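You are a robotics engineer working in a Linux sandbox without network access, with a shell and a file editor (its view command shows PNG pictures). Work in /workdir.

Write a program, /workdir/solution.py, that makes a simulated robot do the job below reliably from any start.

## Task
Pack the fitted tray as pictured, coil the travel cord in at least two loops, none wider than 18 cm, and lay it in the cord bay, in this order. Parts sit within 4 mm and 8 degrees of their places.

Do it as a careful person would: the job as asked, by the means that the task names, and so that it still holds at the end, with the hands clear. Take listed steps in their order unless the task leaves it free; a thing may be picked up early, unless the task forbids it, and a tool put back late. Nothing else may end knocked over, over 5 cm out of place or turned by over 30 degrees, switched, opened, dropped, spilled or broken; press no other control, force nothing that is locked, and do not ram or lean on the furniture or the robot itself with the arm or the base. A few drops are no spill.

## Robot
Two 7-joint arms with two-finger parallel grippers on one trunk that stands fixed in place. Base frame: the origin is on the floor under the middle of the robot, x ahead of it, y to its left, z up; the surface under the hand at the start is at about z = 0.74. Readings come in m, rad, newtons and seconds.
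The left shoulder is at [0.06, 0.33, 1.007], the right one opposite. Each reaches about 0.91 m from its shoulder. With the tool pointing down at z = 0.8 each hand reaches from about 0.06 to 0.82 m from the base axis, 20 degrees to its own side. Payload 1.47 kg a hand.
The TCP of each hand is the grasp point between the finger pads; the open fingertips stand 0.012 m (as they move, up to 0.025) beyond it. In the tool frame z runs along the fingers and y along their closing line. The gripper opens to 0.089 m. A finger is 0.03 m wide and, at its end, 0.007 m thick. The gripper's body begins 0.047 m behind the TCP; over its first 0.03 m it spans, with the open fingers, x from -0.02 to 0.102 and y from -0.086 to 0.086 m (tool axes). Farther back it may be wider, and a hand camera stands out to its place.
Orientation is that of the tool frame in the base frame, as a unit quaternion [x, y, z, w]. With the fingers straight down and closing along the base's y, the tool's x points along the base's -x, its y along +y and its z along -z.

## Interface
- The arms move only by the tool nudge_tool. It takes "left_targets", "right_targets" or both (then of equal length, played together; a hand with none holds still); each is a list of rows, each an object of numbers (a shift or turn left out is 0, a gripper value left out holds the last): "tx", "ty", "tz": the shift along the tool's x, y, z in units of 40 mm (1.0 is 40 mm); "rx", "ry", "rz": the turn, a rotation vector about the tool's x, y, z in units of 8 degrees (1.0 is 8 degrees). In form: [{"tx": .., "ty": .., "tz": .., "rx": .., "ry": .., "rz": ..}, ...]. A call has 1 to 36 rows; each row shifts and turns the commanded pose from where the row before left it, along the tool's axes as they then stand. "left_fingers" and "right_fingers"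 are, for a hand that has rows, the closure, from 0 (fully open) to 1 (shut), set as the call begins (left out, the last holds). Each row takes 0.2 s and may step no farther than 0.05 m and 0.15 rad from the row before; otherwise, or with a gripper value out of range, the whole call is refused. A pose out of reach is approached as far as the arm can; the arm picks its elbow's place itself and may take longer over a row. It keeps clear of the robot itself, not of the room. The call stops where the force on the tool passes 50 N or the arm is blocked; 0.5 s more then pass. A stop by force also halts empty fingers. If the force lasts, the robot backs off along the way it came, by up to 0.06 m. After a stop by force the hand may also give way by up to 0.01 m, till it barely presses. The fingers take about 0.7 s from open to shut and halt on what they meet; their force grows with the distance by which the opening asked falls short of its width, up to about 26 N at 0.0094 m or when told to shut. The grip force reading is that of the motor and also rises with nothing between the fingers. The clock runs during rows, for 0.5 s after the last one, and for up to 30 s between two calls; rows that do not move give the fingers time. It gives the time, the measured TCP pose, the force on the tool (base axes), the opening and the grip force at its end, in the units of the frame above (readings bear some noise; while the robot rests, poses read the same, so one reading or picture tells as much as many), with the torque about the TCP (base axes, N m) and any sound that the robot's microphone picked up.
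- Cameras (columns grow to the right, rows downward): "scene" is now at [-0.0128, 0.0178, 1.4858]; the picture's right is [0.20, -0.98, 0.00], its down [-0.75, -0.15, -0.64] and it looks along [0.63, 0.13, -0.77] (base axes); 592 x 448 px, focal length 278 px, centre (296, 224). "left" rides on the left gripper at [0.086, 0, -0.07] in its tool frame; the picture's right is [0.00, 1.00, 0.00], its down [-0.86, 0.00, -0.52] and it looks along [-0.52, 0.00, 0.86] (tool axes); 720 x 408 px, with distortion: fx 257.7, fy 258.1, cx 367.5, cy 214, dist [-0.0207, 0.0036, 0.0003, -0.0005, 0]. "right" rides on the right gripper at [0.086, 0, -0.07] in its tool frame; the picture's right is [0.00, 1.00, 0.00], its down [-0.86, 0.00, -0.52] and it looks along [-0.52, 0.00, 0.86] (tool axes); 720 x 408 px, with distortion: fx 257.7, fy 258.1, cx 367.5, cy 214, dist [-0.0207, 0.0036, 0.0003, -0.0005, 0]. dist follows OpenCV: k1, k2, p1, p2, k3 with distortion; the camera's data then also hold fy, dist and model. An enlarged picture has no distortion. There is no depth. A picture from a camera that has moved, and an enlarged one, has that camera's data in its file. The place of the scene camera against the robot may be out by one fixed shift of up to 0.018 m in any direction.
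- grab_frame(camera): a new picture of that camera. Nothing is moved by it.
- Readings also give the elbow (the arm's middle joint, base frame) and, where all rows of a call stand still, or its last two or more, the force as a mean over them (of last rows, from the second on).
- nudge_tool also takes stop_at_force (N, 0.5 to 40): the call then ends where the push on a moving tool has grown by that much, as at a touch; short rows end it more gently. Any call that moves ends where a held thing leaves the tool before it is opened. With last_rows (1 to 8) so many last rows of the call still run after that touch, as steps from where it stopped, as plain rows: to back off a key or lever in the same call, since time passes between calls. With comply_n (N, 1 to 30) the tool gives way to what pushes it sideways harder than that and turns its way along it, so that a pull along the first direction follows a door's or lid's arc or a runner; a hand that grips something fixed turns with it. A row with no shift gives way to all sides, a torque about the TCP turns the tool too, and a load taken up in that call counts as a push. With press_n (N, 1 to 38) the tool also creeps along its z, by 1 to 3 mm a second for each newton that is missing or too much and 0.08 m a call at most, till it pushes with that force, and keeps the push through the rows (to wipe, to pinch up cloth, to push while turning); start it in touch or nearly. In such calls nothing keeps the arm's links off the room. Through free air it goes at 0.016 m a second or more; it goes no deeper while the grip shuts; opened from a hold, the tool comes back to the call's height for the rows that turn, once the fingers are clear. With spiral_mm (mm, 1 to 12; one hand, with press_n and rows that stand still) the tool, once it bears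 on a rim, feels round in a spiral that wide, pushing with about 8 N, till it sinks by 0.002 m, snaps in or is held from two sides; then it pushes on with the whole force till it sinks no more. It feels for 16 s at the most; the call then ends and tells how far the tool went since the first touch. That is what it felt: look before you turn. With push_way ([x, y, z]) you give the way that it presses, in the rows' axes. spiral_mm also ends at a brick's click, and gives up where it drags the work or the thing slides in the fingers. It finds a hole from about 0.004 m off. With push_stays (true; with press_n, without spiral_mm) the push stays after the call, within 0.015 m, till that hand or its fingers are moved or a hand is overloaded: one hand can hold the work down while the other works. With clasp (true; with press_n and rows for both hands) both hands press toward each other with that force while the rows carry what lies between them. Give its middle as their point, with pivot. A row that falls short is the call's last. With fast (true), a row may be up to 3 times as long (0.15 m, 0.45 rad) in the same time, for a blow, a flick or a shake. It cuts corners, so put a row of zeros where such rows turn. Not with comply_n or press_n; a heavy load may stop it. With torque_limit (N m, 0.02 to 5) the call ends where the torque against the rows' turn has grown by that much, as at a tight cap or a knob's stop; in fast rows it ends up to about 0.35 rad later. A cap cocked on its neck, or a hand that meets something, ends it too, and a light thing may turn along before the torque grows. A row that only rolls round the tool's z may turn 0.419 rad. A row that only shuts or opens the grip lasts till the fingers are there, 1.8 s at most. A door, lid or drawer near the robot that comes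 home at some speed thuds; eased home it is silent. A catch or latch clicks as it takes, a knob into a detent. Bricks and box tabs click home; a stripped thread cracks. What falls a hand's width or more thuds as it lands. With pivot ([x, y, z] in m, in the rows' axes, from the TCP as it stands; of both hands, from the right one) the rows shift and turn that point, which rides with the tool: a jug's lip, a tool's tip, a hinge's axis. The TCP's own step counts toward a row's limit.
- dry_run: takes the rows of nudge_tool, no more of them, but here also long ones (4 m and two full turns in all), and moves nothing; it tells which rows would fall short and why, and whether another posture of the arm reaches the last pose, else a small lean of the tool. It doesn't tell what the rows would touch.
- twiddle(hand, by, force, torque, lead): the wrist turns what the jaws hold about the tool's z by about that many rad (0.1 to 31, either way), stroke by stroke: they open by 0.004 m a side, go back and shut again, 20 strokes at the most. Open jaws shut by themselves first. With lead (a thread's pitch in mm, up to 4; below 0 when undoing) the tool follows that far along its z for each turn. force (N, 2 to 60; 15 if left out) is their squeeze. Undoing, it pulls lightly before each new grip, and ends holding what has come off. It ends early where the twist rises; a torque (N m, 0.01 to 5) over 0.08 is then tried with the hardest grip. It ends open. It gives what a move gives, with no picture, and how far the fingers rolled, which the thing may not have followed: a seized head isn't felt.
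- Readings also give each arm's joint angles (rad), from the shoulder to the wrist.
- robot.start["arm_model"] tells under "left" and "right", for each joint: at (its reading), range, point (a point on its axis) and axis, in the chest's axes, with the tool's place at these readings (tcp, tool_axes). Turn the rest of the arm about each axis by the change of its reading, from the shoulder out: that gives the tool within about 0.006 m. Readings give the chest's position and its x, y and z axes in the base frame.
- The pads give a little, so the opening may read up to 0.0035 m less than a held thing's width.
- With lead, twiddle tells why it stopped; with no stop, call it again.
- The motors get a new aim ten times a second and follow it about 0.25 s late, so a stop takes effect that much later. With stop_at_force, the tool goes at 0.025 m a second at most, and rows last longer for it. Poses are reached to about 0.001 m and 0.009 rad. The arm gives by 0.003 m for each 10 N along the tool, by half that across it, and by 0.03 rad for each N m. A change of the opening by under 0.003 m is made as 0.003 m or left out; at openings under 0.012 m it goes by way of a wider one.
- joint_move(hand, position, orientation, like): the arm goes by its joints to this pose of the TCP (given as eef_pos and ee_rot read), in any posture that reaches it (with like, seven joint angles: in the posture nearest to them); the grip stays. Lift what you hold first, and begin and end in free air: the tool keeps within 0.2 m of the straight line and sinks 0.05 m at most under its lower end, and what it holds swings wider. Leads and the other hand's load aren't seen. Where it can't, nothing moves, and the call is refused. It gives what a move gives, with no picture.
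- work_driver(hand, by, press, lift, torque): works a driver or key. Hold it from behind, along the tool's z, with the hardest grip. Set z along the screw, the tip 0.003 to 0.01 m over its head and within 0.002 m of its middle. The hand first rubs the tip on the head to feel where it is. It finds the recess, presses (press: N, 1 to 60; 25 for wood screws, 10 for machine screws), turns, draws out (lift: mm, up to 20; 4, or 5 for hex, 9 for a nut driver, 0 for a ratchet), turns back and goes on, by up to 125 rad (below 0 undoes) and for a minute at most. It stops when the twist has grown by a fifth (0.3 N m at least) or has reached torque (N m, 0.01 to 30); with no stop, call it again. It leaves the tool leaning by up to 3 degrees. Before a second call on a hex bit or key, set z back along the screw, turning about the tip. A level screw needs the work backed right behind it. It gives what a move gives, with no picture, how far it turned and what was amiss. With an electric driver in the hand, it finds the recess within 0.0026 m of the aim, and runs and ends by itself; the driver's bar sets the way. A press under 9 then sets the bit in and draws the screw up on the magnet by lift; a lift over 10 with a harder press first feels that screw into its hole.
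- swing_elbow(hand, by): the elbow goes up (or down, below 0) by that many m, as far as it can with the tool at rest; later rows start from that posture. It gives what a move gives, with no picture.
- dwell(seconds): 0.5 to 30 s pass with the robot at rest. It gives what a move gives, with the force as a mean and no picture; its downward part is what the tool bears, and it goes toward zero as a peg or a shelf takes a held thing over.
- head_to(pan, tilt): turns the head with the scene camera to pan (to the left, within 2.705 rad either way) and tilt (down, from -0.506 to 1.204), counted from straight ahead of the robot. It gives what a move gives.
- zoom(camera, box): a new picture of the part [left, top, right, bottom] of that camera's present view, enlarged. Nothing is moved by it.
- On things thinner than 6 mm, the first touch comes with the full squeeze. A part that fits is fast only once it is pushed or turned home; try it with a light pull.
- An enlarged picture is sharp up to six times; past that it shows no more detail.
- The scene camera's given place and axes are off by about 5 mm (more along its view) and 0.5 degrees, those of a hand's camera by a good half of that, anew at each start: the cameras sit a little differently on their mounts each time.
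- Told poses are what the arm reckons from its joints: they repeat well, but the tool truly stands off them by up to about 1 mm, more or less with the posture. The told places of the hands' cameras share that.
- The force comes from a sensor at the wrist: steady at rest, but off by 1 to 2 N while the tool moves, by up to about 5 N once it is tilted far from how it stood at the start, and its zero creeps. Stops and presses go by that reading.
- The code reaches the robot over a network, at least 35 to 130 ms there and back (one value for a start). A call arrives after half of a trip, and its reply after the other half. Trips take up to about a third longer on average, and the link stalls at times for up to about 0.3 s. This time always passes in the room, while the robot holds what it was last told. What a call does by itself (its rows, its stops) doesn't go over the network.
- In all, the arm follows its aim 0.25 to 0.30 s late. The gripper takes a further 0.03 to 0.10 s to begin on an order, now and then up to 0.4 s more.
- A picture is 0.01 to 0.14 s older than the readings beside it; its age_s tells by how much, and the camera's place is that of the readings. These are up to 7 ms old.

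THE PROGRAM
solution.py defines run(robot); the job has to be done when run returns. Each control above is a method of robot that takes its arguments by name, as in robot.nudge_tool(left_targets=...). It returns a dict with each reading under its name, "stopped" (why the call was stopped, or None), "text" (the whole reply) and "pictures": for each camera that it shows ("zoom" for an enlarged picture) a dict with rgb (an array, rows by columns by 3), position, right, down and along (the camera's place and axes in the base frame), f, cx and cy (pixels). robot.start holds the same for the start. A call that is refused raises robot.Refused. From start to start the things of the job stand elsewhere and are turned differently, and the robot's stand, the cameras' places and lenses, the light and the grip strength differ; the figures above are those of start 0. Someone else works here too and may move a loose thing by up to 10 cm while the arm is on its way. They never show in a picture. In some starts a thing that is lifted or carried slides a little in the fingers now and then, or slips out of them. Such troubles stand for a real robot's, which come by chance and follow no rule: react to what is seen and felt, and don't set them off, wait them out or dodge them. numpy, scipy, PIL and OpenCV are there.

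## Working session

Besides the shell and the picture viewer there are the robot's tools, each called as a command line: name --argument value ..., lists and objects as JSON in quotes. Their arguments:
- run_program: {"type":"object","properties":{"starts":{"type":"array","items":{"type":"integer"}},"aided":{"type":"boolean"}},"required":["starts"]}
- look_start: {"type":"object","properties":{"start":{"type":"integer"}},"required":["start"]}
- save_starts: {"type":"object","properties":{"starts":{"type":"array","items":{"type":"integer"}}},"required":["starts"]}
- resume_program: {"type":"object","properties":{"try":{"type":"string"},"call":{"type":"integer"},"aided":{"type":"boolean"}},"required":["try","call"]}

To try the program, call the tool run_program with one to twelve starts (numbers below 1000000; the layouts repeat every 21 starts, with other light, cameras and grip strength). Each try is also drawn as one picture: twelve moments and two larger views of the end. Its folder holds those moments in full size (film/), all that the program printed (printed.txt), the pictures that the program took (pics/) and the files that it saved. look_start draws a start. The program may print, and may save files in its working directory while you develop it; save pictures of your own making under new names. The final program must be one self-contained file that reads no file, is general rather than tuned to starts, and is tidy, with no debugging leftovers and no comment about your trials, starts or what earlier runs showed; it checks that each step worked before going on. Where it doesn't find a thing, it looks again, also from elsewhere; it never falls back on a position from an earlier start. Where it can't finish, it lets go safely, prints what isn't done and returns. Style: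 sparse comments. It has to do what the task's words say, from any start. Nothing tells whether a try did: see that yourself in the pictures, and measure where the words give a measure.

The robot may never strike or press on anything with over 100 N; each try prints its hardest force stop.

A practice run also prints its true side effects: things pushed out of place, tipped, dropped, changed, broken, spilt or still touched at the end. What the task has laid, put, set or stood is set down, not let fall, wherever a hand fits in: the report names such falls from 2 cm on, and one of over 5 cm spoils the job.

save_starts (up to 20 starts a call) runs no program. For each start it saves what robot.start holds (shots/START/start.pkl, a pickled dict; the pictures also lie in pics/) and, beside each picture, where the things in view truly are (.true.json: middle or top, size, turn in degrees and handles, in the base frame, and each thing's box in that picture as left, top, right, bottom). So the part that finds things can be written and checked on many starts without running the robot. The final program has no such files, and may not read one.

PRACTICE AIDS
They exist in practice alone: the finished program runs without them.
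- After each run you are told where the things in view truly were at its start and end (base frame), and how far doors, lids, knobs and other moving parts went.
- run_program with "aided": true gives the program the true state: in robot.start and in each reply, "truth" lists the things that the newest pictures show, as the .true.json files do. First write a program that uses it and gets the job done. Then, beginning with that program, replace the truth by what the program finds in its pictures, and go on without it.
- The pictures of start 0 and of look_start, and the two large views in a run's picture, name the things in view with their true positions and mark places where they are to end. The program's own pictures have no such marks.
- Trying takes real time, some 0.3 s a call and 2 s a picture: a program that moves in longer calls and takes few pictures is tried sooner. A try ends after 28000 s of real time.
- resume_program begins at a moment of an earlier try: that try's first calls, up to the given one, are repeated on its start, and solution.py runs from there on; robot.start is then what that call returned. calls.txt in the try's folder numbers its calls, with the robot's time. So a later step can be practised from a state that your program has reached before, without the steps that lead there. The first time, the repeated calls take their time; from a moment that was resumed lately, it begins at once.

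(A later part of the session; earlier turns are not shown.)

```bash
cd /workdir && cat dev/src/00_head.py dev/src/10_arm.py dev/src/50_room.py dev/src/55_move.py
```

```text
"""Pack the fitted tray as its leaflet shows, then coil the travel cord into the cord bay."""
import collections
import itertools

import cv2
import numpy as np
from scipy.ndimage import gaussian_filter1d, maximum_filter1d
from scipy.optimize import least_squares
from scipy.spatial import cKDTree
from scipy.spatial.transform import Rotation as Rot

TABLE = 0.74
FLOOR = TABLE + 0.005
RIM = TABLE + 0.0288
UP = np.array([0.0, 0.0, 1.0])
FULL_GAP = 0.0889


class Trouble(Exception):
    """A step did not work out and may be tried again."""


def vec(*values):
    return np.array(values, float)


def unit(v):
    return v / (np.linalg.norm(v, axis=-1, keepdims=True) + 1e-12)


def turn(rotvec):
    return Rot.from_rotvec(rotvec).as_matrix()


def yawed(angle):
    return turn(np.multiply.outer(angle, UP))


def rotvec(R):
    return Rot.from_matrix(R).as_rotvec()


def heading(v):
    return np.arctan2(v[..., 1], v[..., 0])


def wrap(angle, period=2 * np.pi):
    return (angle + period / 2) % period - period / 2


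def resample(line, step):
    """Evenly spaced points along a line of points."""
    length = np.r_[0, np.linalg.norm(np.diff(line[:, :3], axis=0), axis=1).cumsum()]
    s = np.linspace(0, length[-1], int(length[-1] / step) + 2)
    return np.array([np.interp(s, length, column) for column in line.T]).T


def aim(yaw=0.0, pitch=0.0, roll=0.0):
    """Fingers down, tipped toward the heading yaw by pitch; at roll 0 the camera leads."""
    return Rot.from_euler("ZYZ", [yaw, -pitch, roll]).as_matrix() @ np.diag([1.0, -1.0, -1.0])


# ---------------------------------------------------------------- arms

def tip_depth(gap):
    """How far the fingertips stand beyond the TCP at this opening."""
    return np.sqrt(0.055 ** 2 - (gap / 2 - 0.009) ** 2) - 0.03004


class Chain:
    """Kinematics of one arm, for many postures at once."""

    def __init__(self, start, side):
        model = start["arm_model"][side]
        origin, axes = np.array(start["chest position"]), np.array(start["chest axes"])
        self.at = np.array(model["at"])
        self.low, self.high = np.array(model["range"]).T
        self.points = origin + np.array(model["point"]) @ axes
        self.axes = unit(np.array(model["axis"]) @ axes)
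        self.tcp = origin + np.array(model["tcp"]) @ axes
        self.tool = turn(rotvec((np.array(model["tool_axes"]) @ axes).T))
        self.cross = np.array([np.cross(np.eye(3), a) for a in self.axes])
        self.shoulder = self.points[0]

    def forward(self, q):
        q = np.atleast_2d(q)
        R, t = np.tile(np.eye(3), (len(q), 1, 1)), np.zeros((len(q), 3))
        points, axes = np.zeros((2, len(q), 7, 3))
        for i, K in enumerate(self.cross):
            points[:, i], axes[:, i] = R @ self.points[i] + t, R @ self.axes[i]
            d = (q[:, i] - self.at[i])[:, None, None]
            R = R @ (np.eye(3) + np.sin(d) * K + (1 - np.cos(d)) * (K @ K))
            t = points[:, i] - R @ self.points[i]
        return R @ self.tcp + t, R @ self.tool, points, axes

    def near_enough(self, p, R):
        """A quick test that leaves out poses far beyond the arm's reach."""
        return np.linalg.norm(p - 0.247 * R[:, :, 2] - self.shoulder, axis=1) < 0.73

    def inverse(self, p, R, q=None, steps=40, swivel=0.0):
        """Joint angles with the elbow high, and how far they miss the pose."""
        p, R = np.atleast_2d(p), np.reshape(R, (-1, 3, 3))
        if q is None:
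            q = np.tile([0, 0.3, 0, 1.5, 0, 1.3, 0], (len(p), 1))
            q[:, 0] = np.sign(self.axes[0, 2]) * heading(p - self.shoulder)
            _, Q, _, axes = self.forward(q)
            Q = turn(np.cross(Q[:, :, 2], R[:, :, 2])) @ Q
            sine = (np.cross(Q[:, :, 0], R[:, :, 0]) * R[:, :, 2]).sum(1) * (axes[:, 6, 2] * -1).round()
            q[:, 6] = np.arctan2(sine, (Q[:, :, 0] * R[:, :, 0]).sum(1))
        q = np.array(np.broadcast_to(q, (len(p), 7)))
        for i in range(steps):
            t, Q, points, axes = self.forward(q)
            miss = np.c_[p - t, 0.3 * rotvec(R @ Q.transpose(0, 2, 1))]
            Jt = np.concatenate([np.cross(axes, t[:, None] - points), 0.3 * axes], 2)
            J = Jt.transpose(0, 2, 1)
            wish = np.zeros_like(q)
            wish[:, 2] = 0.3 * (swivel - q[:, 2]) * (i < steps - 8)
            rest = miss[..., None] - J @ wish[..., None]
            step = wish + (Jt @ np.linalg.solve(J @ Jt + 4e-4 * np.eye(6), rest))[..., 0]
            step *= np.minimum(1, 0.4 / (np.abs(step).max(1, keepdims=True) + 1e-9))
            q = np.clip(q + step, self.low + 0.05, self.high - 0.05)
        return q, np.linalg.norm(miss, axis=1)


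class Link:
    """The robot together with its newest readings."""

    def __init__(self, robot):
        self.robot, self.reading = robot, dict(robot.start)

    def call(self, control, **arguments):
        try:
            reply = getattr(self.robot, control)(**arguments)
        except self.robot.Refused as refusal:
            raise Trouble(f"{control} was refused: {refusal}") from None
        self.reading.update(reply)
        return reply


class Hand:
    def __init__(self, link, side):
        self.link, self.side = link, side
        self.chain = Chain(link.reading, side)
        self.mount, self.tint = np.zeros(6), None

    def read(self, name):
        return np.array(self.link.reading[f"{self.side}_{name}"], float)

    @property
    def p(self):
        return self.read("eef_pos")

    @property
    def R(self):
        return Rot.from_quat(self.read("ee_rot")).as_matrix()

    @property
    def gap(self):
        return float(self.read("finger_gap"))

    def rows(self, poses, step=0.035):
        p, R, rows = self.p, self.R, []
        for q, Q in poses:
            spin = rotvec(R.T @ Q)
            n = max(1, int(np.ceil(max(np.linalg.norm(q - p) / step, np.linalg.norm(spin) / 0.135))))
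            for i in range(n):
                values = np.r_[(q - p) @ R @ turn(spin * i / n) / 0.04, np.degrees(spin) / 8] / n
                rows.append(dict(zip(("tx", "ty", "tz", "rx", "ry", "rz"), values.tolist())))
            p, R = q, Q
        return rows

    def follow(self, poses, step=0.035, **options):
        """Move through the poses; gives the reason if the move was stopped."""
        rows = self.rows(poses, step)
        for i in range(0, len(rows), 36):
            reply = self.link.call("nudge_tool", **{f"{self.side}_targets": rows[i:i + 36]}, **options)
            if reply["stopped"]:
                return reply["stopped"]
        return None

    def move(self, p, R=None, step=0.035, **options):
        return self.follow([(np.array(p, float), self.R if R is None else R)], step, **options)

    def jump(self, p, R, like=None):
        """Go to a pose in free air by the joints."""
        if like is None:
            q, miss = self.chain.inverse(p, R)
            if miss[0] > 0.002:
                raise Trouble("a pose is out of reach")
            like = q[0]
        reply = self.link.call("joint_move", hand=self.side, position=np.array(p, float).tolist(),
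                               orientation=Rot.from_matrix(R).as_quat().tolist(), like=like.tolist())
        if reply["stopped"]:
            raise Trouble(f"the {self.side} arm was stopped: {reply['stopped']}")

    def fingers(self, gap):
        closure = float(np.clip(1 - gap / FULL_GAP, 0, 1))
        self.link.call("nudge_tool", **{f"{self.side}_targets": [{}], f"{self.side}_fingers": closure})
        return self.gap

    def look(self, point=None, size=0.1):
        """An undistorted picture: the whole view, or enlarged round a point."""
        box = [0, 0, 720, 408]
        if point is not None:
            c = ((point - self.p) @ self.R - CAMERA_AT) @ CAMERA_AXES
            half = np.clip(129 * size / c[2], 34, 204) * vec(720 / 408, 1)
            middle = np.clip(vec(367, 214) + 258 * c[:2] / c[2], half, vec(720, 408) - half)
            box = np.r_[middle - half, middle + half].round().astype(int).tolist()
        picture = self.link.call("zoom", camera=self.side, box=box)["pictures"]["zoom"]
        return View(picture, self.p, self.gap, self.mount, self.tint)


# ---------------------------------------------------------------- what stands in the way

CELL = 0.004
CORNER = vec(-0.3, -0.9)
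CELLS = np.mgrid[0:400, 0:420, 0:1][..., 0].transpose(1, 2, 0) * CELL + [*CORNER, TABLE]
TALL = 2.0
TRAY_BLOCKS = [  # x from, x to, y from, y to and height in mm, in the tray's frame
    (-125, 125, -188, 188, 5), (-125, -121, -188, 188, 29), (121, 125, -188, 188, 29), (-125, 125, -188, -184, 29),
    (-125, 125, 184, 188, 29), (43, 47, -188, -8, 29), (-55, 47, -12, -8, 29), (-35, 55, 3, 93, 18),
    (62, 118, 9, 180, 18), (71, 99, -37, -17, 24), (63, 106, -177, -105, 24), (21, 38, 109, 171, 43),
    (-33, -17, 98, 180, 43), (-118, -112, 125, 155, 43), (-98, -53, 30, 54, 43)]


def stamp(heights, pieces):
    """Raise a height map to the tops of these convex pieces."""
    for piece in pieces:
        hull = cv2.convexHull(((piece[:, :2] - CORNER)[:, ::-1] / CELL * 8).round().astype(np.int32))
        layer = cv2.fillConvexPoly(np.zeros_like(heights), hull, float(piece[:, 2].max()), shift=3)
        np.maximum(heights, layer, out=heights)
    return heights


def hand_points(gap):
    """Points on the fingers, and on the rest of the hand, in tool axes."""
    tip, half, across = tip_depth(gap), gap / 2, np.linspace(-0.014, 0.014, 5)
    fingers = np.r_[box_points(across, (half, half + 0.007), (tip, tip - 0.008, tip - 0.016)),
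                    box_points(across, (half, half + 0.007, half + 0.014), np.arange(tip - 0.024, -0.035, -0.008))]
    body = np.concatenate([
        box_points((-0.018, 0, 0.018), np.linspace(0, 0.6 * half + 0.055, 5), (-0.047, -0.07)),
        box_points((0.04, 0.06, 0.08, 0.1), (0.01, 0.028), (-0.047, -0.07, -0.09)),
        (0.042 * yawed(np.linspace(0, np.pi, 7))[:, None, :, 0] - np.outer(np.arange(0.08, 0.2, 0.022), UP)).reshape(-1, 3)])
    return [np.r_[points, points * [1, -1, 1]] for points in (fingers, body)]


class Relief:
    """A height map that tells how far things stay above it."""

    def __init__(self, heights):
        self.maps = {0: heights}

    def at(self, points, radius=0):
        if radius not in self.maps:
            self.maps[radius] = cv2.dilate(self.maps[0], disc(radius / CELL))
        i = np.clip(((points[..., :2] - CORNER) / CELL).round().astype(int), 0, np.array(CELLS.shape[:2]) - 1)
        return self.maps[radius][i[..., 0], i[..., 1]]

    def above(self, p, R, points, radius):
        points = p[..., None, :] + points @ np.swapaxes(R, -1, -2)
        return (points[..., 2] - self.at(points, radius)).min(-1)

    def hand(self, p, R, gap, radius):
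        fingers, body = hand_points(gap)
        return np.minimum(self.above(p, R, fingers, radius), self.above(p, R, body, radius + 0.008) - 0.004)

    def arm(self, joints):
        elbow, wrist = joints[:, 3:4], np.concatenate([joints[:, 5:], (joints[:, 3:4] + joints[:, 5:6]) / 2], 1)
        return np.min([(points[..., 2] - self.at(points, r)).min(1) - r for points, r in ((elbow, 0.09), (wrist, 0.06))], 0)


class Room:
    """The tray, the parts, and a height map of everything else."""

    def __init__(self):
        self.tray, self.parts = None, {}
        self.seen = np.full(CELLS.shape[:2], TABLE, np.float32)
        self.walls = np.zeros(CELLS.shape[:2], bool)

    def carve(self, views, where):
        """Keep standing only what hides the bare table in all of these views."""
        bare = [cv2.GaussianBlur(coat(view, "table"), (0, 0), 0.7) for view in views]
        cells = np.argwhere(where & (CELLS[..., 0] > self.tray[0] - 0.36) & ~self.walls & ~self.on_tray(CELLS, 0.006))
        for z in np.r_[np.arange(TABLE, 0.83, 0.005), np.arange(0.83, 1.0, 0.015), TALL]:
            points = CELLS[tuple(cells.T)] + (min(z, 1.0) - TABLE) * UP
            values = np.array([sample(image, view.project(points)) for view, image in zip(views, bare)])
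            free = (values > 0.7).any(0)
            known = free | (np.isfinite(values).sum(0) >= 2) | (z > TABLE)
            self.seen[tuple(cells[known].T)] = z
            cells = cells[known & ~free]
            if not len(cells):
                break

    def on_tray(self, points, margin=0.0):
        return (np.abs(to_tray(self.tray, points)[..., :2]) < TRAY_HALF + margin).all(-1)

    def find_walls(self):
        x, y, _ = np.moveaxis(CELLS - [*self.tray[:2], 0], -1, 0)
        tall = self.seen == TALL
        left = (tall[np.abs(x[:, 0] - 0.1) < 0.15].mean(0) > 0.85) & (y[0] > 0.3)
        back = (tall[:, np.abs(y[0] + 0.35) < 0.12].mean(1) > 0.85) & (x[:, 0] > 0.2)
        self.walls = (left.cumsum() > 0) | (back.cumsum() > 0)[:, None]

    def forget(self, name):
        """Take a known part out of the height map; its own shape stands for it."""
        if name in self.parts:
            footprint = stamp(np.zeros_like(self.seen), placed(name, self.parts[name]))
            self.seen[cv2.dilate(footprint, disc(8 if name == "dryer" else 3)) > 0] = TABLE

    def relief(self, without=None):
        heights = self.seen.copy()
        if self.tray is None:
            return Relief(heights)
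        tall, run = heights == TALL, np.zeros_like(heights)
        for i in range(1, len(run)):
            run[i] = (run[i - 1] + CELL) * (heights[i] > TABLE + 0.05)
        behind = np.abs(CELLS[..., 1] - self.tray[1]) < 0.25
        leaning = TABLE + np.maximum(0.015 + 1.2 * run, 0.1 * ~behind)  # leaflets lean back
        heights[tall] = leaning[tall]
        heights[self.walls] = TALL
        stamp(heights, [from_tray(self.tray, box_points(b[:2], b[2:4], b[4:]) / 1000) + TABLE * UP for b in TRAY_BLOCKS])
        for name, T in self.parts.items():
            if name != without:
                stamp(heights, placed(name, T))
        return Relief(heights)


# ---------------------------------------------------------------- moving about

SAFE = 0.04


def outward(hand, p):
    return unit((p - hand.chain.shoulder) * [1, 1, 0])


class Bench:
    """Both arms in the room."""

    def __init__(self, robot):
        self.link, self.room = Link(robot), Room()
        self.hands = self.left, self.right = Hand(self.link, "left"), Hand(self.link, "right")

    def aloft(self, hand, relief, p, R, extra, q=None):
        """A pose well clear of everything that is reached from this one in a straight line."""
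        gap, up = hand.gap, max(0, SAFE + extra - relief.hand(p, R, hand.gap, 0.024))
        spots = np.array([p + min(up, 0.3) * UP - pull * outward(hand, p) for pull in (0, 0.02, 0.04, 0.07, 0.1, 0.15, 0.2)])
        angles, miss = hand.chain.inverse(spots, np.tile(R, (len(spots), 1, 1)), q)
        for spot, q in zip(spots[miss < 0.001], angles[miss < 0.001]):
            line = relief.hand(np.linspace(p, spot, 12), R, gap, 0.004)
            if line.min() >= min(line[0], 0.01) - 0.001 and relief.hand(spot, R, gap, 0.024) > SAFE - 0.005:
                return spot, q
        return None

    def travel(self, hand, p, R):
        """Take the empty hand to a pose, over everything in between."""
        if np.linalg.norm(hand.p - p) < 0.004 and np.linalg.norm(rotvec(hand.R.T @ R)) < 0.03:
            return
        relief, now = self.room.relief(), hand.read("joint angles")
        for extra in (0, 0.03, 0.07, 0.12, 0.2):
            start, goal = self.aloft(hand, relief, hand.p, hand.R, extra, now), self.aloft(hand, relief, p, R, extra)
            if start is None or goal is None:
                continue
            tcp, tool, joints, _ = hand.chain.forward(np.linspace(start[1], goal[1], 20))
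            if relief.hand(tcp, tool, hand.gap, 0.016).min() > SAFE - 0.015 and relief.arm(joints).min() > 0:
                if np.linalg.norm(start[0] - hand.p) > 0.002:
                    hand.move(start[0])
                hand.jump(goal[0], R, goal[1])
                if np.linalg.norm(goal[0] - p) > 0.002 and hand.move(p, R):
                    raise Trouble(f"the {hand.side} hand was held up on its way")
                return
        raise Trouble(f"there is no clear way for the {hand.side} hand")

    def park(self, hand):
        side = 0.28 if hand is self.left else -0.45
        self.travel(hand, vec(0.33, side, 1.08), aim())

    def go(self, hand, p, R):
        """Travel with the other arm out of the way."""
        self.park(self.left if hand is self.right else self.right)
        try:
            self.travel(hand, p, R)
        except Trouble as why:
            log("via park:", why)  #D
            self.park(hand)
            self.travel(hand, p, R)

    def glance(self, hand, eye, target, facing, size=None):
        """A picture of the target from about there, or None if the hand cannot get there."""
        relief = self.room.relief()
        tries = [viewpoint(eye - pull * outward(hand, eye), target, np.radians(facing + more))
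                 for pull in (0, 0.03, 0.06, 0.1, 0.15, 0.2) for more in (0, 30, -30)]
        p, R = map(np.array, zip(*tries))
        q, miss = hand.chain.inverse(p, R)
        fine = (miss < 0.001) & (relief.hand(p, R, hand.gap, 0.024) > SAFE) & (relief.arm(hand.chain.forward(q)[2]) > 0)
        for i in np.flatnonzero(fine)[:2]:
            try:
                self.go(hand, p[i], R[i])
                return hand.look() if size is None else hand.look(target, size)
            except Trouble as why:
                log("glance:", why)  #D
        return None

    def tour(self, hand, centre, stops, size=None):
        """Pictures from several stops: (eye, target) from the centre, and the heading faced."""
        centre = vec(centre[0], centre[1], TABLE)
        views = [self.glance(hand, centre + eye, centre + [*target, 0], facing, size) for eye, target, facing in stops]
        views = [view for view in views if view is not None]
        if not views:
            raise Trouble(f"the {hand.side} hand cannot get a view")
        return views
```

```bash
cd /workdir && cat dev/src/57_look.py dev/src/58_pack.py dev/src/60_trace.py
```

```text
# ---------------------------------------------------------------- surveying the table

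ORDER = ["diffuser", "nozzle", "adapter", "spray", "cap", "brush", "dryer"]
LEFT_TRAY = [((-0.06, 0.05, 0.27), (-0.02, 0.02), -100), ((-0.06, -0.06, 0.27), (-0.02, -0.02), 70)]
LEFT_SIDE = [((-0.05, 0.2, 0.3), (0.05, 0.35), 30), ((0.1, 0.25, 0.3), (0.08, 0.35), 20)]
RIGHT_TRAY = [((-0.06, -0.05, 0.27), (-0.02, -0.02), 100), ((-0.1, -0.02, 0.3), (-0.05, -0.02), 0),
              ((-0.08, -0.12, 0.3), (-0.03, -0.1), -70)]
RIGHT_SIDE = [((-0.06, -0.25, 0.35), (-0.02, -0.33), -70), ((-0.18, -0.37, 0.33), (-0.16, -0.37), 0),
              ((0.14, -0.34, 0.33), (0.16, -0.34), 0), ((-0.02, -0.55, 0.35), (0.0, -0.42), 90)]
FRONT = [((-0.22, -0.1, 0.33), (-0.22, -0.05), 80), ((-0.25, 0.06, 0.33), (-0.22, 0.1), 80)]
ROUND = [((-0.08, 0.07, 0.24), (0, 0), -20), ((-0.08, -0.09, 0.24), (0, 0), 25)]
FOUND = 0.44


class Surveyor(Bench):
    """Knows where things are."""

    def survey(self):
        room = self.room
        self.park(self.right)
        for eye in ((0.55, 0.09, 1.17), (0.52, -0.02, 1.2), (0.45, 0.2, 1.2), (0.6, 0.12, 1.12)):
            first = self.glance(self.left, vec(*eye), vec(eye[0] + 0.03, eye[1], TABLE), 0)
            tray = spot_tray(first) if first else None
            if tray is not None:
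                break
        else:
            raise Trouble("the tray is nowhere to be seen")
        tray, _ = fit_tray([first], tray)
        left = [first] + self.tour(self.left, tray, LEFT_TRAY)
        beside = self.tour(self.left, tray, LEFT_SIDE)
        right = self.tour(self.right, tray, RIGHT_TRAY)
        loose = self.tour(self.right, tray, RIGHT_SIDE)
        views = left + beside + right + loose
        hands = [self.left] * len(left + beside) + [self.right] * len(right + loose)
        room.tray, share = fit_tray(views, tray, hands=hands)
        log("tray", room.tray, round(share, 2))  #D
        for hand in self.hands:
            own = [view for view, owner in zip(views, hands) if owner is hand]
            hand.tint = table_tint(own, room.tray)
            for view in own:
                view.tint = hand.tint
        room.carve(views, ~room.walls)
        room.find_walls()
        for name in ORDER:
            self.search(name, beside if name == "dryer" else loose)
            room.forget(name)

    def spots(self, views):
        """Where something might rest within these views."""
        spots = box_points(np.arange(0.25, 1.05, 0.005), np.arange(-0.7, 0.6, 0.005), [TABLE])
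        inside = [np.abs(view.project(spots) / view.rgb.shape[1::-1] - 0.5).max(1) < 0.48 for view in views]
        spots = spots[(np.sum(inside, 0) >= min(2, len(views))) & (Relief(self.room.walls * TALL).at(spots) == 0)]
        spots[self.room.on_tray(spots), 2] = FLOOR
        return spots

    def search(self, name, views):
        """Look for a part anywhere in these views."""
        spots = self.spots(views)
        for other, T in self.room.parts.items():
            if other != name:
                spots = spots[np.linalg.norm(spots[:, :2] - T[:2, 3], axis=1) > 0.02]
        T, score = find(name, views, spots) if len(spots) else (None, 0)
        log("search", name, None if T is None else T[:3, 3], round(score, 2))  #D
        self.room.parts.pop(name, None)
        if score > FOUND:
            self.room.parts[name] = T
        return score > FOUND

    def others(self, name):
        return [piece for other, T in self.room.parts.items() if other != name for piece in placed(other, T)]

    def confirm(self, name, views, enough=0.35):
        """Fit a part anew near where it was last seen."""
        if name not in self.room.parts:
            return False
        T = self.room.parts[name]
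        spread = vec(0.004, 0.004, 0, 0, 0, 0.1 * (name in PERIODS))
        above = RING_TOP if np.linalg.norm((T - self.place(name))[:2, 3]) < 0.01 else 0
        starts = [frame(shift, np.eye(3)) @ T for shift in np.r_[[vec(0, 0, 0)], box_points((-0.003, 0.003), (-0.003, 0.003), [0])]]
        fit, score = best_fit(name, starts, views, spread, (4, 2.5, 1.5, 1.5), above=above)
        log("confirm", name, (fit - T)[:3, 3] * 1000, round(np.degrees(rotvec(fit[:3, :3] @ T[:3, :3].T)[2]), 1), round(score, 2))  #D
        if score > enough:
            self.room.parts[name] = fit
        return score > enough

    def place(self, name):
        """The pose in which a part belongs."""
        x, y, z, yaw = PLACES[name]
        T = frame(from_tray(self.room.tray, vec(x, y, TABLE + z)), yawed(self.room.tray[2] + np.radians(yaw)))
        if name == "cap" and "spray" in self.room.parts:
            T[:2, 3] = self.room.parts["spray"][:2, 3]
        return T

    def refit_tray(self, views, hidden):
        tray, share = fit_tray(views, self.room.tray, hidden, reaches=(3.9, 3, 2, 1.5))
        log("refit tray", (tray - self.room.tray) * 1000, round(share, 2))  #D
        if share > 0.55:
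            self.room.tray = tray

    def beside_tray(self, points):
        return to_tray(self.room.tray, points)[..., 1] < -TRAY_HALF[1]

    def review_loose(self):
        """Look again at everything to the right of the tray."""
        room = self.room
        views = self.tour(self.right, room.tray, RIGHT_SIDE)
        room.carve(views, self.beside_tray(CELLS))
        for name in [name for name, T in room.parts.items() if self.beside_tray(T[:3, 3])]:
            if self.confirm(name, views, FOUND) or self.search(name, views):
                room.forget(name)

    def locate(self, name):
        """The present pose of a part, from new pictures."""
        room = self.room
        if name in room.parts and self.beside_tray(room.parts[name][:3, 3]):
            self.review_loose()
        elif name in room.parts:
            middle = moved(room.parts[name], np.concatenate(SHAPES[name]).mean(0))
            on_tray = room.on_tray(middle)
            hand = self.left if middle[1] > room.tray[1] else self.right
            views = self.tour(hand, middle, ROUND, 0.25) if on_tray or middle[1] < room.tray[1] + 0.2 else self.tour(hand, room.tray, LEFT_SIDE)
            if on_tray:
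                self.refit_tray(views, self.others(None))
            if not self.confirm(name, views):
                self.search(name, views)
        for hand, stops in ((self.right, RIGHT_TRAY), (self.right, RIGHT_SIDE), (self.left, LEFT_SIDE), (self.right, FRONT)):
            if name not in room.parts and self.search(name, self.tour(hand, room.tray, stops)):
                room.forget(name)
        if name not in room.parts:
            raise Trouble(f"the {name} is nowhere to be seen")
        return room.parts[name]


# ---------------------------------------------------------------- packing

PLACES = {  # x, y, height and yaw in the tray's frame
    "diffuser": (0.010, 0.048, 0.005, 0), "nozzle": (0.090, 0.150, 0.005, 90), "adapter": (0.090, 0.085, 0.005, 90),
    "spray": (0.090, 0.028, 0.005, 0), "cap": (0.090, 0.028, 0.0543, 0), "brush": (0.085, -0.0965, 0.005, -90),
    "dryer": (-0.111, 0.140, 0.041, 0)}
BAY = vec(-0.039, -0.098, FLOOR)
BAY_HALF = vec(0.080, 0.084)
HOVER = 0.06
DRYER_DETOUR = vec((-0.125, 0.27, 0.81), (-0.245, 0.19, 0.81), (-0.245, -0.06, 0.81))  # draws its cord off the tray
OPENING = 0.013
ANY = range(0, 360, 12)
HOLDS = {  # headings of the hand on the upright part, the width gripped, and how low the fingers go
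    "diffuser": [(ANY, 0.051, 0.037)],
    "nozzle": [((90, 270), 0.056, 0.028)],
    "adapter": [((0, 180), 0.032, 0.027), ((90, 270), 0.038, 0.027)],
    "spray": [(ANY, 0.028, 0.022)],
    "cap": [(ANY, 0.028, 0.004)],
}
ROUGH_HOLDS = {"nozzle": [(ANY, 0.056, 0.003)], "adapter": [(ANY, 0.048, 0.012)]}  # good enough to fetch it
Plan = collections.namedtuple("Plan", "cost hand grip width goal twist")


def grips(name, rough):
    """Tool poses in the part's own frame, the widths gripped and what each costs."""
    def grip(pad, R, width, depth, cost):
        return frame(pad - R[:, 2] * (tip_depth(width) - depth), R), width, cost

    def across(pad, yaws, rolls, width, depth):
        return [grip(pad, aim(yaw, pitch) @ turn([roll, 0, 0]), width, depth - 0.011 * abs(roll), 2 * abs(roll) + abs(pitch))
                for yaw in yaws for pitch in np.radians([-12, 0, 12]) for roll in np.radians(rolls)]

    def upright(holds, extra):
        return [grip(UP * (low + 0.009 * np.cos(pitch) + 0.015 * abs(np.sin(pitch))) - short * yawed(yaw)[:, 0],
                     aim(yaw, pitch), width, 0.009, extra + 2 * pitch ** 2 + 200 * short)
                for yaws, width, low in holds for yaw in np.radians(yaws) for pitch in np.radians([-15, -8, *range(0, 61, 6)])
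                for short in ((0, 0.005) if pitch > 0.7 else (0,))]

    if name == "dryer":
        ways = across(vec(0.054, 0, 0) + 0.058 * HANDLE_WAY, [heading(HANDLE_WAY)], range(-16, 17, 4), 0.0357, 0.011)
    elif name == "brush":
        ways = across(vec(-0.015, 0, 0.0155), (0, np.pi), range(-36, 37, 4), 0.016, 0.009)
    else:
        ways = upright(HOLDS[name], 0) + upright(ROUGH_HOLDS.get(name, []) if rough else [], 0.7)
    return [np.array(column) for column in zip(*ways)]


def effort(hand, relief, poses, gaps):
    """The cost of working at these tool poses (infinite if out of reach or too tight), and the turn of the wrist."""
    cost, wound = np.full(len(poses), np.inf), np.zeros(len(poses))
    for gap in np.unique(gaps):
        i = np.flatnonzero((gaps == gap) & (poses[:, 2, 2] < -0.3) & hand.chain.near_enough(poses[:, :3, 3], poses[:, :3, :3]))
        i = i[relief.hand(poses[i, :3, 3], poses[i, :3, :3], gap, 0.004) > 0.0012]
        if not len(i):
            continue
        p, R = poses[i, :3, 3], poses[i, :3, :3]
        tight = sum(relief.hand(p - 0.015 * R[:, :, 2], R, gap, r) < 0.002 for r in (0.008, 0.016, 0.028))
        q, miss = hand.chain.inverse(p + 0.002 * outward(hand, p), R)
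        miss += hand.chain.inverse(p + HOVER * UP, R, q, 16)[1]
        stretch = np.minimum(hand.chain.inverse(p + 0.02 * outward(hand, p), R, q, 16)[1], 0.02)
        fine = (miss < 0.001) & (np.abs(q[:, 6]) < 2.75) & (relief.arm(hand.chain.forward(q)[2]) > 0)
        cost[i] = np.where(fine, 0.3 * tight + 80 * stretch + 0.02 * q[:, 6] ** 2 + 0.3 * q[:, 4] ** 2, np.inf)
        wound[i] = np.sign(hand.chain.axes[0, 2]) * (q[:, 0] + q[:, 2] - q[:, 6])
    return cost, wound


class Packer(Surveyor):
    """Picks the parts up and sets them down."""

    cord_trails = True

    def plans(self, name, T, goal, twists, rough=False):
        """Ways to take a part from T to the goal, turned there by one of the twists; the best first."""
        relief, (G, widths, costs) = self.room.relief(name), grips(name, rough)
        found = []
        for hand in self.hands:
            take, before = effort(hand, relief, T @ G, widths + OPENING)
            best = np.argsort(take + costs)[:min(np.isfinite(take).sum(), 60)]
            for twist in twists if len(best) else ():
                end = goal @ frame(0, yawed(twist))
                leave, after = effort(hand, relief, end @ G[best], widths[best] + 0.008)
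                spin = rotvec(end[:3, :3] @ T[:3, :3].T)[2]
                spin = after - before[best] + wrap(spin - after + before[best])
                total = take[best] + costs[best] + leave + 0.1 * spin ** 2
                found += [Plan(c, hand, G[i], widths[i], end, s) for c, i, s in zip(total, best, spin) if np.isfinite(c)]
        return sorted(found, key=lambda plan: plan.cost)

    def route(self, name, plan, start, end):
        """Tool poses that carry the part as low as may be between two tool poses, or None."""
        relief, hand, a, b = self.room.relief(name), plan.hand, start[:3, 3], end[:3, 3]
        load = moved(np.linalg.inv(plan.grip), np.concatenate(SHAPES[name])[::2])
        spin = plan.twist + wrap(rotvec(end[:3, :3] @ start[:3, :3].T)[2] - plan.twist)
        tilt = rotvec(yawed(-spin) @ end[:3, :3] @ start[:3, :3].T)
        lines = [[a, a + at * (b - a) + bow * unit(np.cross(UP, b - a)), b]
                 for bow in (0, 0.04, -0.04, 0.08, -0.08, 0.13, -0.13) for at in (0.3, 0.5, 0.7)]
        if name == "dryer" and self.cord_trails:
            lines = [[a, *from_tray(self.room.tray, DRYER_DETOUR), b]]
        ways = []
        for line in lines:
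            p = resample(np.array(line), 0.015)
            u = np.linspace(0, 1, len(p))
            R = yawed(spin * u) @ turn(np.outer(np.minimum(3 * u, 1), tilt)) @ start[:3, :3]
            need = 0.012 - np.minimum(relief.above(p, R, load, 0.012), relief.hand(p, R, plan.width, 0.012))
            lift = maximum_filter1d(need.clip(0.015), 5)
            ways.append((lift.mean() + lift.max() + 0.003 * len(p), p + np.outer(lift, UP), R))
        for _, p, R in sorted(ways, key=lambda way: way[0])[:8]:
            q, miss = hand.chain.inverse(p, R)
            if p[:, 2].max() < 1.0 and miss.max() < 0.001 and relief.arm(hand.chain.forward(q)[2]).min() > 0:
                return list(zip(p, R))
        return None

    def workable(self, name, T, plans):
        return next((plan for plan in plans[:12] if self.route(name, plan, T @ plan.grip, plan.goal @ plan.grip)), None)

    def plan(self, name, T):
        """How to bring a part to its place, or else to the cord bay for a better grip."""
        place = self.place(name)
        twists = np.arange(0, 2 * np.pi, PERIODS.get(name, np.pi / 12))
        plan = self.workable(name, T, self.plans(name, T, place, twists))
        staged = np.linalg.norm(to_tray(self.room.tray, T[:3, 3]) - BAY) < 0.02
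        if plan and (plan.cost < 1.5 or staged or name == "dryer"):
            return plan
        options = [plan] if plan else []
        for yaw in np.arange(0, PERIODS.get(name, 0.1), np.pi / 6):
            stop = frame(from_tray(self.room.tray, BAY), yawed(yaw))
            onward = self.plans(name, stop, place, twists)
            if onward:
                options += [way._replace(cost=way.cost + 0.5 * onward[0].cost) for way in self.plans(name, T, stop, twists, True)]
        plan = self.workable(name, T, sorted(options, key=lambda way: way.cost))
        if not plan:
            raise Trouble(f"the {name} cannot be reached")
        return plan

    def seated(self, name):
        T, place = self.room.parts[name], self.place(name)
        middle = np.concatenate(SHAPES[name]).mean(0)
        off = moved(T, middle) - moved(place, middle)
        twist = wrap(rotvec(T[:3, :3] @ place[:3, :3].T)[2], PERIODS[name]) if name in PERIODS else 0
        log("seated?", name, off * 1000, round(np.degrees(twist), 1))  #D
        return np.linalg.norm(off) < 0.0033 and abs(twist) < np.radians(5.5)

    def pick(self, name, plan):
        """Close the hand on the part; gives the part's pose in the tool's axes."""
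        hand, parts = plan.hand, self.room.parts
        tool, before = parts[name] @ plan.grip, parts[name]
        self.go(hand, tool[:3, 3] + HOVER * UP, tool[:3, :3])
        hand.fingers(plan.width + OPENING)
        middle = moved(parts[name], np.concatenate(SHAPES[name]).mean(0))
        if not self.confirm(name, [hand.look(middle, 0.2)]) or np.abs(parts[name] - before)[:3, 3].max() > 0.006:
            raise Trouble(f"the {name} has been moved")
        tool = parts[name] @ plan.grip
        p, R = tool[:3, 3], tool[:3, :3]
        near = p - 0.015 * R[:, 2]
        hand.move(vec(*near[:2], hand.p[2]), R)
        if hand.follow([(near, R), (p, R)], stop_at_force=6):
            hand.move(hand.p + HOVER * UP)
            raise Trouble(f"the fingers met something beside the {name}")
        hand.fingers(0)
        log("gripped", name, hand.side, round(hand.gap, 4), plan.width, (hand.p - p) * 1000, hand.read("gripper_force"))  #D
        if not 0.62 * plan.width < hand.gap < plan.width + 0.004:
            self.release(hand, plan.width + OPENING)
            raise Trouble(f"the grip on the {name} is wrong")
        held = np.linalg.solve(frame(hand.p, hand.R), parts[name])
        held[1, 3] = np.linalg.inv(plan.grip)[1, 3]
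        return held

    def release(self, hand, gap):
        hand.fingers(gap)
        back = hand.p - 0.015 * hand.R[:, 2]
        hand.follow([(back, hand.R), (back + (HOVER - 0.015) * UP, hand.R)])

    def in_hand(self, name, hand, held):
        """The held part's pose in the tool's axes as the camera sees it, and the score."""
        tool = frame(hand.p, hand.R)
        view = hand.look(moved(tool @ held, np.concatenate(SHAPES[name]).mean(0)), 0.16)
        T, score = best_fit(name, [tool @ held], [view], vec(0.004, 0.001, 0.004, 0, 0.1, 0), (5, 3, 2, 1.5, 1.5), about=tool)
        return np.linalg.solve(tool, T), score, view

    def transfer(self, name, plan):
        hand = plan.hand
        held = self.pick(name, plan)
        first, score, _ = self.in_hand(name, hand, held)
        log("first", (first - held)[:3, 3] * 1000, np.degrees(rotvec(first[:3, :3] @ held[:3, :3].T)), round(score, 2))  #D
        tool = plan.goal @ np.linalg.inv(held)
        route = self.route(name, plan, frame(hand.p, hand.R), tool)
        if route is None:
            self.release(hand, plan.width + OPENING)
            raise Trouble(f"there is no way for the {name}")
        del self.room.parts[name]
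        stop = hand.follow(route[:1] + route[1::2] + route[-1:])
        log("carried", stop, "lift", round(max(p[2] for p, _ in route) - tool[2, 3], 3), round(hand.gap, 4), hand.read("wrist_force"))  #D
        second, score, view = self.in_hand(name, hand, first)
        log("second", (second - first)[:3, 3] * 1000, np.degrees(rotvec(second[:3, :3] @ first[:3, :3].T)), round(score, 2))  #D
        p, R = tool[:3, 3], tool[:3, :3]
        hand.move(p + 0.018 * UP, R, stop_at_force=5)
        stop = hand.move(p - 0.0015 * UP, R, step=0.002, stop_at_force=4)
        log("down", stop, (hand.p - p) * 1000, hand.read("wrist_force"))  #D
        if name == "cap" and plan.goal[2, 3] > RIM:  #D
            for f in (8, 15, 24):  #D
                r = self.link.call("nudge_tool", **{hand.side + "_targets": hand.rows([(hand.p - 0.006 * UP, R)], 0.001)}, stop_at_force=f); log("push", f, (hand.p - p) * 1000, hand.read("wrist_force"), r["text"][-200:] if "click" in r["text"] else "")  #D
        self.cord_trails &= name != "dryer"
        self.room.parts[name] = plan.goal
        self.release(hand, plan.width + 0.008)

    def pack(self, name):
        for _ in range(4):
            try:
                T = self.locate(name)
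                if self.seated(name):
                    return
                plan = self.plan(name, T)
                log("plan", name, plan.hand.side, round(plan.cost, 2), "tilt", round(np.degrees(np.arccos(-(T @ plan.grip)[2, 2]))), "spin", round(np.degrees(plan.twist)), plan.goal[:3, 3])  #D
                self.transfer(name, plan)
            except Trouble as trouble:
                print(trouble)
        raise Trouble(f"the {name} is not in its place")


# ---------------------------------------------------------------- tracing the cord

CORD_LENGTH = 1.10
CORD_STEP = 0.01


def cord_evidence(view):
    """Per pixel: 1 on thin black lines, about a half where it cannot be told, else 0."""
    grey = view.rgb.mean(2)
    width = view.f * 0.005 / max(view.p[2] - FLOOR, 0.1)
    ground = cv2.morphologyEx(grey, cv2.MORPH_CLOSE, disc(2.2 * width))
    level = np.median(grey)
    black = np.clip((0.72 - grey / level) / 0.36, 0, 1)
    thin = np.clip((0.85 - grey / (ground + 1)) / 0.45, 0, 1)
    evidence = black * np.maximum(thin, 0.45)
    evidence[view.gripper()] = 0.45
    return cv2.GaussianBlur(evidence.astype(np.float32), (0, 0), 0.25 * width)


def trace_cord(views, root, way, tray, beam=250):
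    """The cord's middle line from its root on, by a beam search over all views; with its support."""
    maps = [cord_evidence(view) for view in views]
    widths = [view.f * 0.0035 / (view.p[2] - FLOOR) for view in views]
    bends = np.array(list(itertools.product(np.arange(-4, 5) * 0.09, np.arange(-2, 3) * 0.11)))
    shifts = np.array(list(itertools.product(*[np.arange(-3, 4) * 0.002] * 3)))
    paths = (root + shifts)[:, None]
    angles = np.tile([heading(way), np.arcsin(way[2])], (len(paths), 1))
    last, cost, support = np.zeros((len(paths), 2)), 2e4 * (shifts ** 2).sum(1), np.zeros((len(paths), 0))
    for _ in range(int(round(CORD_LENGTH / CORD_STEP))):
        a = angles[:, None] + bends
        step = CORD_STEP * np.stack([np.cos(a[..., 0]) * np.cos(a[..., 1]),
                                     np.sin(a[..., 0]) * np.cos(a[..., 1]), np.sin(a[..., 1])], -1)
        ends = paths[:, -1, None] + step
        seen = np.array([sample(m, v.project(np.stack([ends, ends - step / 2])), 0.45).mean(0)
                         for m, v in zip(maps, views)])
        lowest = np.where((np.abs(ends - tray)[..., :2] < [0.125, 0.188]).all(-1), FLOOR, TABLE)
        height = ends[..., 2] - lowest - 0.0025
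        prior = (cost[:, None] + 2.0 * (bends ** 2).sum(1) + 2.0 * ((bends - last[:, None]) ** 2).sum(-1)
                 + 0.5 * np.abs(height) + 150 * np.maximum(-0.002 - height, 0))
        picks = np.argsort((prior + 2 * (1 - seen.mean(0))).ravel())[:8 * beam]
        cells = np.c_[ends.reshape(-1, 3)[picks] / [0.002, 0.002, 0.003], a.reshape(-1, 2)[picks] / 0.15]
        picks = picks[np.sort(np.unique(cells.round() @ 1009.0 ** np.arange(5), return_index=True)[1])]
        i, j = np.unravel_index(picks[:3 * beam], prior.shape)
        seen = seen[:, i, j]
        if paths.shape[1] > 12:
            for k, view in enumerate(views):  # pixels that the path already explains count less
                old, new = view.project(paths[:, :-10]), view.project(ends[i, j])[:, None]
                n = np.arange(len(i))
                near = np.clip(((old[i] - new) ** 2).sum(-1).argmin(1), 1, old.shape[1] - 2)
                along, off = unit(old[i, near + 1] - old[i, near - 1]), new[:, 0] - old[i, near]
                off -= along * np.clip((off * along).sum(1), -2 * widths[k], 2 * widths[k])[:, None]
                seen[k, n] *= np.clip(np.linalg.norm(off, axis=1) / widths[k], 0.5, 1)
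        total = prior[i, j] + 2 * (1 - seen.mean(0))
        keep = np.argsort(total)[:beam]
        i, j, cost = i[keep], j[keep], total[keep]
        paths, angles, last = np.concatenate([paths[i], ends[i, j, None]], 1), a[i, j], bends[j]
        support = np.c_[support[i], seen.mean(0)[keep]]
    return paths[0], support[0]
```

```bash
cd /workdir && cat dev/x_cord.py dev/ctx018.py dev/shim.py dev/mk.sh dev/e_p1.py dev/e_p2.py dev/cv.py
```

```text
TA = vec(.625, .11, 0)
def tool(h, lx=0, ly=0): return turn(np.radians([ly, -lx, 0])) @ aim(np.radians(h))
def key(*k): return np.r_[k, np.zeros(6 - len(k))]
def stroke(hand, keys, flip=0, step=.025):
    keys = [key(*k) for k in keys]; poses = []
    for a, b in zip(keys, keys[1:]):
        n = max(1, int(np.ceil(max(np.linalg.norm(b[:3] - a[:3]) / step, abs(b[3] - a[3]) / 7.0))))
        poses += [(k[:3], tool(k[3] - flip, *k[4:])) for k in np.linspace(a, b, n + 1)[1:]]
    s = hand.follow(poses); e = keys[-1]
    log('stroke', s, e[:4], (hand.p - e[:3]) * 1000, np.degrees(np.linalg.norm(rotvec(hand.R.T @ tool(e[3] - flip, *e[4:])))).round(1), hand.read('joint angles').round(2), hand.gap, hand.read('wrist_force'))
    return e
EYES = ((.42, -.25, .42, -.25), (.62, -.05, .52, -.02), (.35, -.05, .42, 0), (.45, .1, .45, .13))
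def trace(b, tag, eyes=EYES, z=1.12):
    TAG[0] = tag; hand = b.right; hand.fingers(0)
    V = [b.glance(hand, vec(*e[:2], z), vec(*e[2:], .74), 90) for e in eyes]; V = [v for v in V if v]
    X, s = trace_cord(V, moved(b.room.parts['dryer'], vec(.054, 0, 0) + .136 * HANDLE_WAY), HANDLE_WAY, b.room.tray * [1, 1, 0]); log(tag, 'support', s.mean().round(2), s.min().round(2), 'end', X[-1]); np.save(f'trace_{tag}.npy', X)
    return X, V
def plug(b, X, V):
    spots = X[-1] * [1, 1, 0] + box_points(np.arange(-.06, .06, .004), np.arange(-.06, .06, .004), [TABLE]); spots[b.room.on_tray(spots), 2] = FLOOR
    T, s = find('plug', V, spots); log('plug', T[:3, 3], np.degrees(heading(T[:3, 0])).round(), round(s, 2)); return T
def near(a, ref): return ref + np.degrees(wrap(np.radians(a - ref)))
def take(b, hand, k, flip, gap):
    k = key(*k); b.go(hand, k[:3] + .06 * UP, tool(k[3] - flip, *k[4:])); hand.fingers(gap); SAVED.append(dict(b.link.call('zoom', camera=hand.side, box=[180, 120, 540, 324])['pictures']['zoom'], tag='pre'))
    s = hand.move(k[:3], stop_at_force=8); hand.fingers(0); log('took', s, hand.gap, hand.read('gripper_force'), hand.read('joint angles')); return k
def snap(b, tag, box=(130, 150, 430, 377)): SAVED.append(dict(b.link.call('zoom', camera='scene', box=list(box))['pictures']['zoom'], tag=tag))
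def crossing(X):
    s = np.arange(len(X)) * .01; D = np.linalg.norm(X[:, None, :2] - X[:, :2], axis=2); D[(s[:, None] > s - .25) | (s < .8) | (s[:, None] < .35)] = 9; i, j = np.unravel_index(D.argmin(), D.shape)
    a = np.degrees(np.unwrap(heading(np.gradient(X, axis=0)))); c = dict(d=D[i, j], s0=s[i], s1=s[j], p=(X[i] + X[j]) / 2, a0=a[i], a1=a[j] - 360); log('crossing', *[f'{k} {np.round(v, 3)}' for k, v in c.items()]); return c
def watch(b, tag, size=.42):
    TAG[0] = tag; b.right.look(vec(.56, .0, .8), size)
def pinch(b, c, th, gap=.05, z=.765):
    L = b.left; k = key(*c['p'][:2], z, th); R = tool(th - 180); q, m = L.chain.inverse(k[:3] + .08 * UP, R, L.chain.inverse(k[:3], tool(-200))[0], 120, 1.0); log('q', q, m)
    L.jump(k[:3] + .08 * UP, R, q[0]); L.fingers(gap); TAG[0] = 'pinch'; L.look(c['p'], .12); s = L.move(k[:3], stop_at_force=8); L.look(c['p'], .1); L.fingers(.025); L.fingers(0); L.look(c['p'], .1)
    log('pinched', s, L.gap, L.read('gripper_force'), L.read('joint angles'), L.read('wrist_force')); return k
def restore(robot):
    shim(robot); b = Packer(robot); r = b.room
    r.tray = np.array([0.62408, 0.10982, 0.00091]); r.parts = {k: np.array(v) for k, v in {'diffuser': [[0.96581, -0.25926, 0.0, 0.63528], [0.25926, 0.96581, 0.0, 0.15848], [0.0, 0.0, 1.0, 0.745], [0.0, 0.0, 0.0, 1.0]], 'nozzle': [[-0.00296, -1.0, 0.0, 0.71548], [1.0, -0.00296, 0.0, 0.26063], [0.0, 0.0, 1.0, 0.745], [0.0, 0.0, 0.0, 1.0]], 'adapter': [[-0.00743, -0.99997, 0.0, 0.71499], [0.99997, -0.00743, 0.0, 0.19411], [0.0, 0.0, 1.0, 0.745], [0.0, 0.0, 0.0, 1.0]], 'spray': [[0.50038, -0.86581, 0.0, 0.71354], [0.86581, 0.50038, 0.0, 0.1375], [0.0, 0.0, 1.0, 0.745], [0.0, 0.0, 0.0, 1.0]], 'cap': [[0.86637, -0.49941, 0.0, 0.71552], [0.49941, 0.86637, 0.0, 0.13784], [0.0, 0.0, 1.0, 0.7943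], [0.0, 0.0, 0.0, 1.0]], 'brush': [[0.00929, 0.99996, 0.0, 0.71241], [-0.99996, 0.00929, 0.0, 0.01398], [0.0, 0.0, 1.0, 0.745], [0.0, 0.0, 0.0, 1.0]], 'dryer': [[0.99967, -0.02555, 0.0, 0.51326], [0.02555, 0.99967, 0.0, 0.24552], [0.0, 0.0, 1.0, 0.781], [0.0, 0.0, 0.0, 1.0]]}.items()}
    b.right.mount, b.right.tint = np.array([-0.00193, -0.00137, -0.0049, 0.00061, -0.00319, 0.00509]), np.array([5.032199859619141, -0.1347000002861023, 0.017999999225139618])
    b.left.mount, b.left.tint = np.array([0.00059, 0.00166, 0.00231, -0.0023, 0.00385, 5e-05]), np.array([4.985799789428711, -0.12710000574588776, 0.014800000004470348])
    r.walls = (CELLS[..., 1] > r.tray[1] + .445) | (CELLS[..., 0] > r.tray[0] + .42); r.seen[(CELLS[..., 0] > r.tray[0] + .15) & (np.abs(CELLS[..., 1] - r.tray[1] - .03) < .19)] = TALL; r.seen[(CELLS[..., 0] > .47) & (CELLS[..., 1] < -.40)] = .80
    return b
import pickle
def shim(robot):
    if 'arm_model' not in robot.start:
        r = robot.dwell(seconds=0.5); robot.start.update({k: v for k, v in r.items() if k != 'pictures'})
        robot.start['chest position'] = [0, 0, 0]; robot.start['chest axes'] = np.eye(3); robot.start['arm_model'] = {}
        for h, g in (('left', 1), ('right', -1)):
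            y = .33 * g
            robot.start['arm_model'][h] = dict(at=[0] * 7, range=[[-3.05433, 3.05433], [-2.02458, 2.05949], [-3.05433, 3.05433], [-0.05236, 3.15905], [-3.05433, 3.05433], [-1.65806, 3.10669], [-3.05433, 3.05433]],
                 point=[[.06, y, 1.007], [.06, y, 1.007], [.06, y, 1.3], [.1125, y, 1.3], [.035, y, 1.6425], [.035, y, 1.6425], [-.041, y, 1.7395]],
                 axis=[[0, 0, -g], [0, 1., 0]] * 3 + [[0, 0, -g]], tcp=[-.041, y, 1.8893], tool_axes=np.diag([-1., -1, 1]))
SAVED = []; TAG = ['']
_init = View.__init__
def _keep(self, picture, tcp, gap, mount, tint=None):
    _init(self, picture, tcp, gap, mount, tint); self.n = len(SAVED)
    SAVED.append(dict(picture, tcp=tcp, gap=gap, mount=np.array(mount), tint=tint, tag=TAG[0]))
View.__init__ = _keep
def dump(): pickle.dump(SAVED, open('pics.pkl', 'wb'))
CAL0 = {'left': np.array([-2.0, 0.8, -8.1, 0.7, -0.3, 2.3]) / 1000, 'right': np.array([-3.2, -0.4, 3.5, -0.3, -0.9, -4.3]) / 1000}
np.set_printoptions(precision=4, suppress=True, linewidth=200)
def log(*a): print(*[np.round(x, 4 if np.abs(x).max() < 1.0 else 1) if isinstance(x, np.ndarray) and x.size else x[:18] + '..' + x[30:75] if isinstance(x, str) and x.startswith('stopped') else x for x in a], f'#{len(SAVED)}', file=open('log.txt', 'a'), flush=True)
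#!/bin/sh
cd /workdir; cat dev/src/*.py dev/shim.py "$@" > solution.py; python3 -m py_compile solution.py
def run(robot):
    b = restore(robot); R = b.right
    try:
        X, V = trace(b, 'a'); T = plug(b, X, V); h = np.degrees(heading(T[:3, 0]))
        k = take(b, R, (*(T[:3, 3] - .006 * T[:3, 0])[:2], .766, h), 0, .045)
        k = stroke(R, [k, k + key(0, 0, .04), (.40, -.55, 1.0, -80), (.45, -.50, .90, -60), (.62, -.34, .80, 10), (.68, -.29, .79, 40), (.68, -.29, .7665, 40)]); b.release(R, .045)
        X, V = trace(b, 'b', ((.6, -.3, .58, -.28),) + EYES[1:]); T = plug(b, X, V); h = np.degrees(heading(T[:3, 0]))
        k = take(b, R, (*(T[:3, 3] - .006 * T[:3, 0])[:2], .766, h), 180, .045)
        k = stroke(R, [k, k + key(0, 0, .03), (.72, -.25, .80, 60), (.68, -.12, .82, 130), (.56, -.07, .83, 200), (.48, -.11, .81, 270), (.375, -.155, .785, 266), (.37, -.16, .7665, 266)], 180); snap(b, 'held'); b.release(R, .045)
        X, V = trace(b, 'c'); crossing(X); T = plug(b, X, V); b.park(R); snap(b, 'end')
    except Trouble as t: print('gave up', t)
    finally: dump()
def run(robot):
    b = restore(robot); R, L = b.right, b.left
    try:
        X, V = trace(b, 'c', ((.42, -.25, .42, -.25), (.62, -.15, .5, -.12), (.33, -.15, .42, -.1), (.45, .1, .45, .13))); c = crossing(X); R.jump(*viewpoint(vec(.5, -.45, 1.12), vec(.56, 0, .8), 1.5))
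        k = pinch(b, c, -68)
        for keys in ([k + key(0, 0, .04), (.44, -.17, .85, -50), (.58, -.14, .87, 15)], [(.604, .029, .938, 152, -8, -2)], [(.479, -.002, .91, 142, -15, -4)], [(.56, .049, .921, 280, -4, 0)], [(.483, .056, .821, 334, -3, -1)], [(.555, -.045, .776, 334, -2.6, -1.3)]):
            k = stroke(L, [k, *keys], 180, .02); watch(b, 'w')
        L.fingers(.012); L.fingers(.02); watch(b, 'w'); L.move(L.p - .04 * L.R[:, 2], step=.005); L.move(L.p + .08 * UP); watch(b, 'w'); b.park(L); snap(b, 'end', (250, 150, 370, 241))
        trace(b, 'd', ((.56, -.08, .586, .012), (.5, .05, .586, .012), (.66, .0, .586, .012), (.55, .1, .586, .012)), 1.0)
    except Trouble as t: print('gave up', t)
    finally: dump()
from lib import *
# cv.py RUN items: index of a saved picture, or tag (all its pictures, with the trace), or tag:i
run=sys.argv[1]; d=sorted(__import__('glob').glob(f'/workdir/runs/{run}*'))[0]; P=pickle.load(open(d+'/pics.pkl','rb')); ims=[]
for it in sys.argv[2:]:
    tag,*sel=it.split(':'); Q=[p for p in P if p['tag']==tag]; Q=[Q[int(i)] for i in sel] or Q
    for p in Q:
        im=np.ascontiguousarray(p['rgb'])
        if 'mount' in p and __import__('os').path.exists(f'{d}/trace_{tag}.npy'):
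            v=View(p,p['tcp'],p['gap'],p['mount']); v.raw=p; im=dots(v,np.load(f'{d}/trace_{tag}.npy'),r=1.0)
        im=cv2.resize(im,(600,int(600*im.shape[0]/im.shape[1])),interpolation=cv2.INTER_AREA); o=np.zeros((380,600,3),np.uint8); k=max(0,(len(im)-380)//2); im=im[k:k+380]; o[:len(im)]=im; cv2.putText(o,tag,(5,15),0,.55,(255,255,0),1); ims.append(o)
c=min(3,len(ims))
while len(ims)%c: ims.append(ims[0]*0)
cv2.imwrite('/tmp/a.png',np.vstack([np.hstack(ims[i:i+c]) for i in range(0,len(ims),c)])[...,::-1])
```

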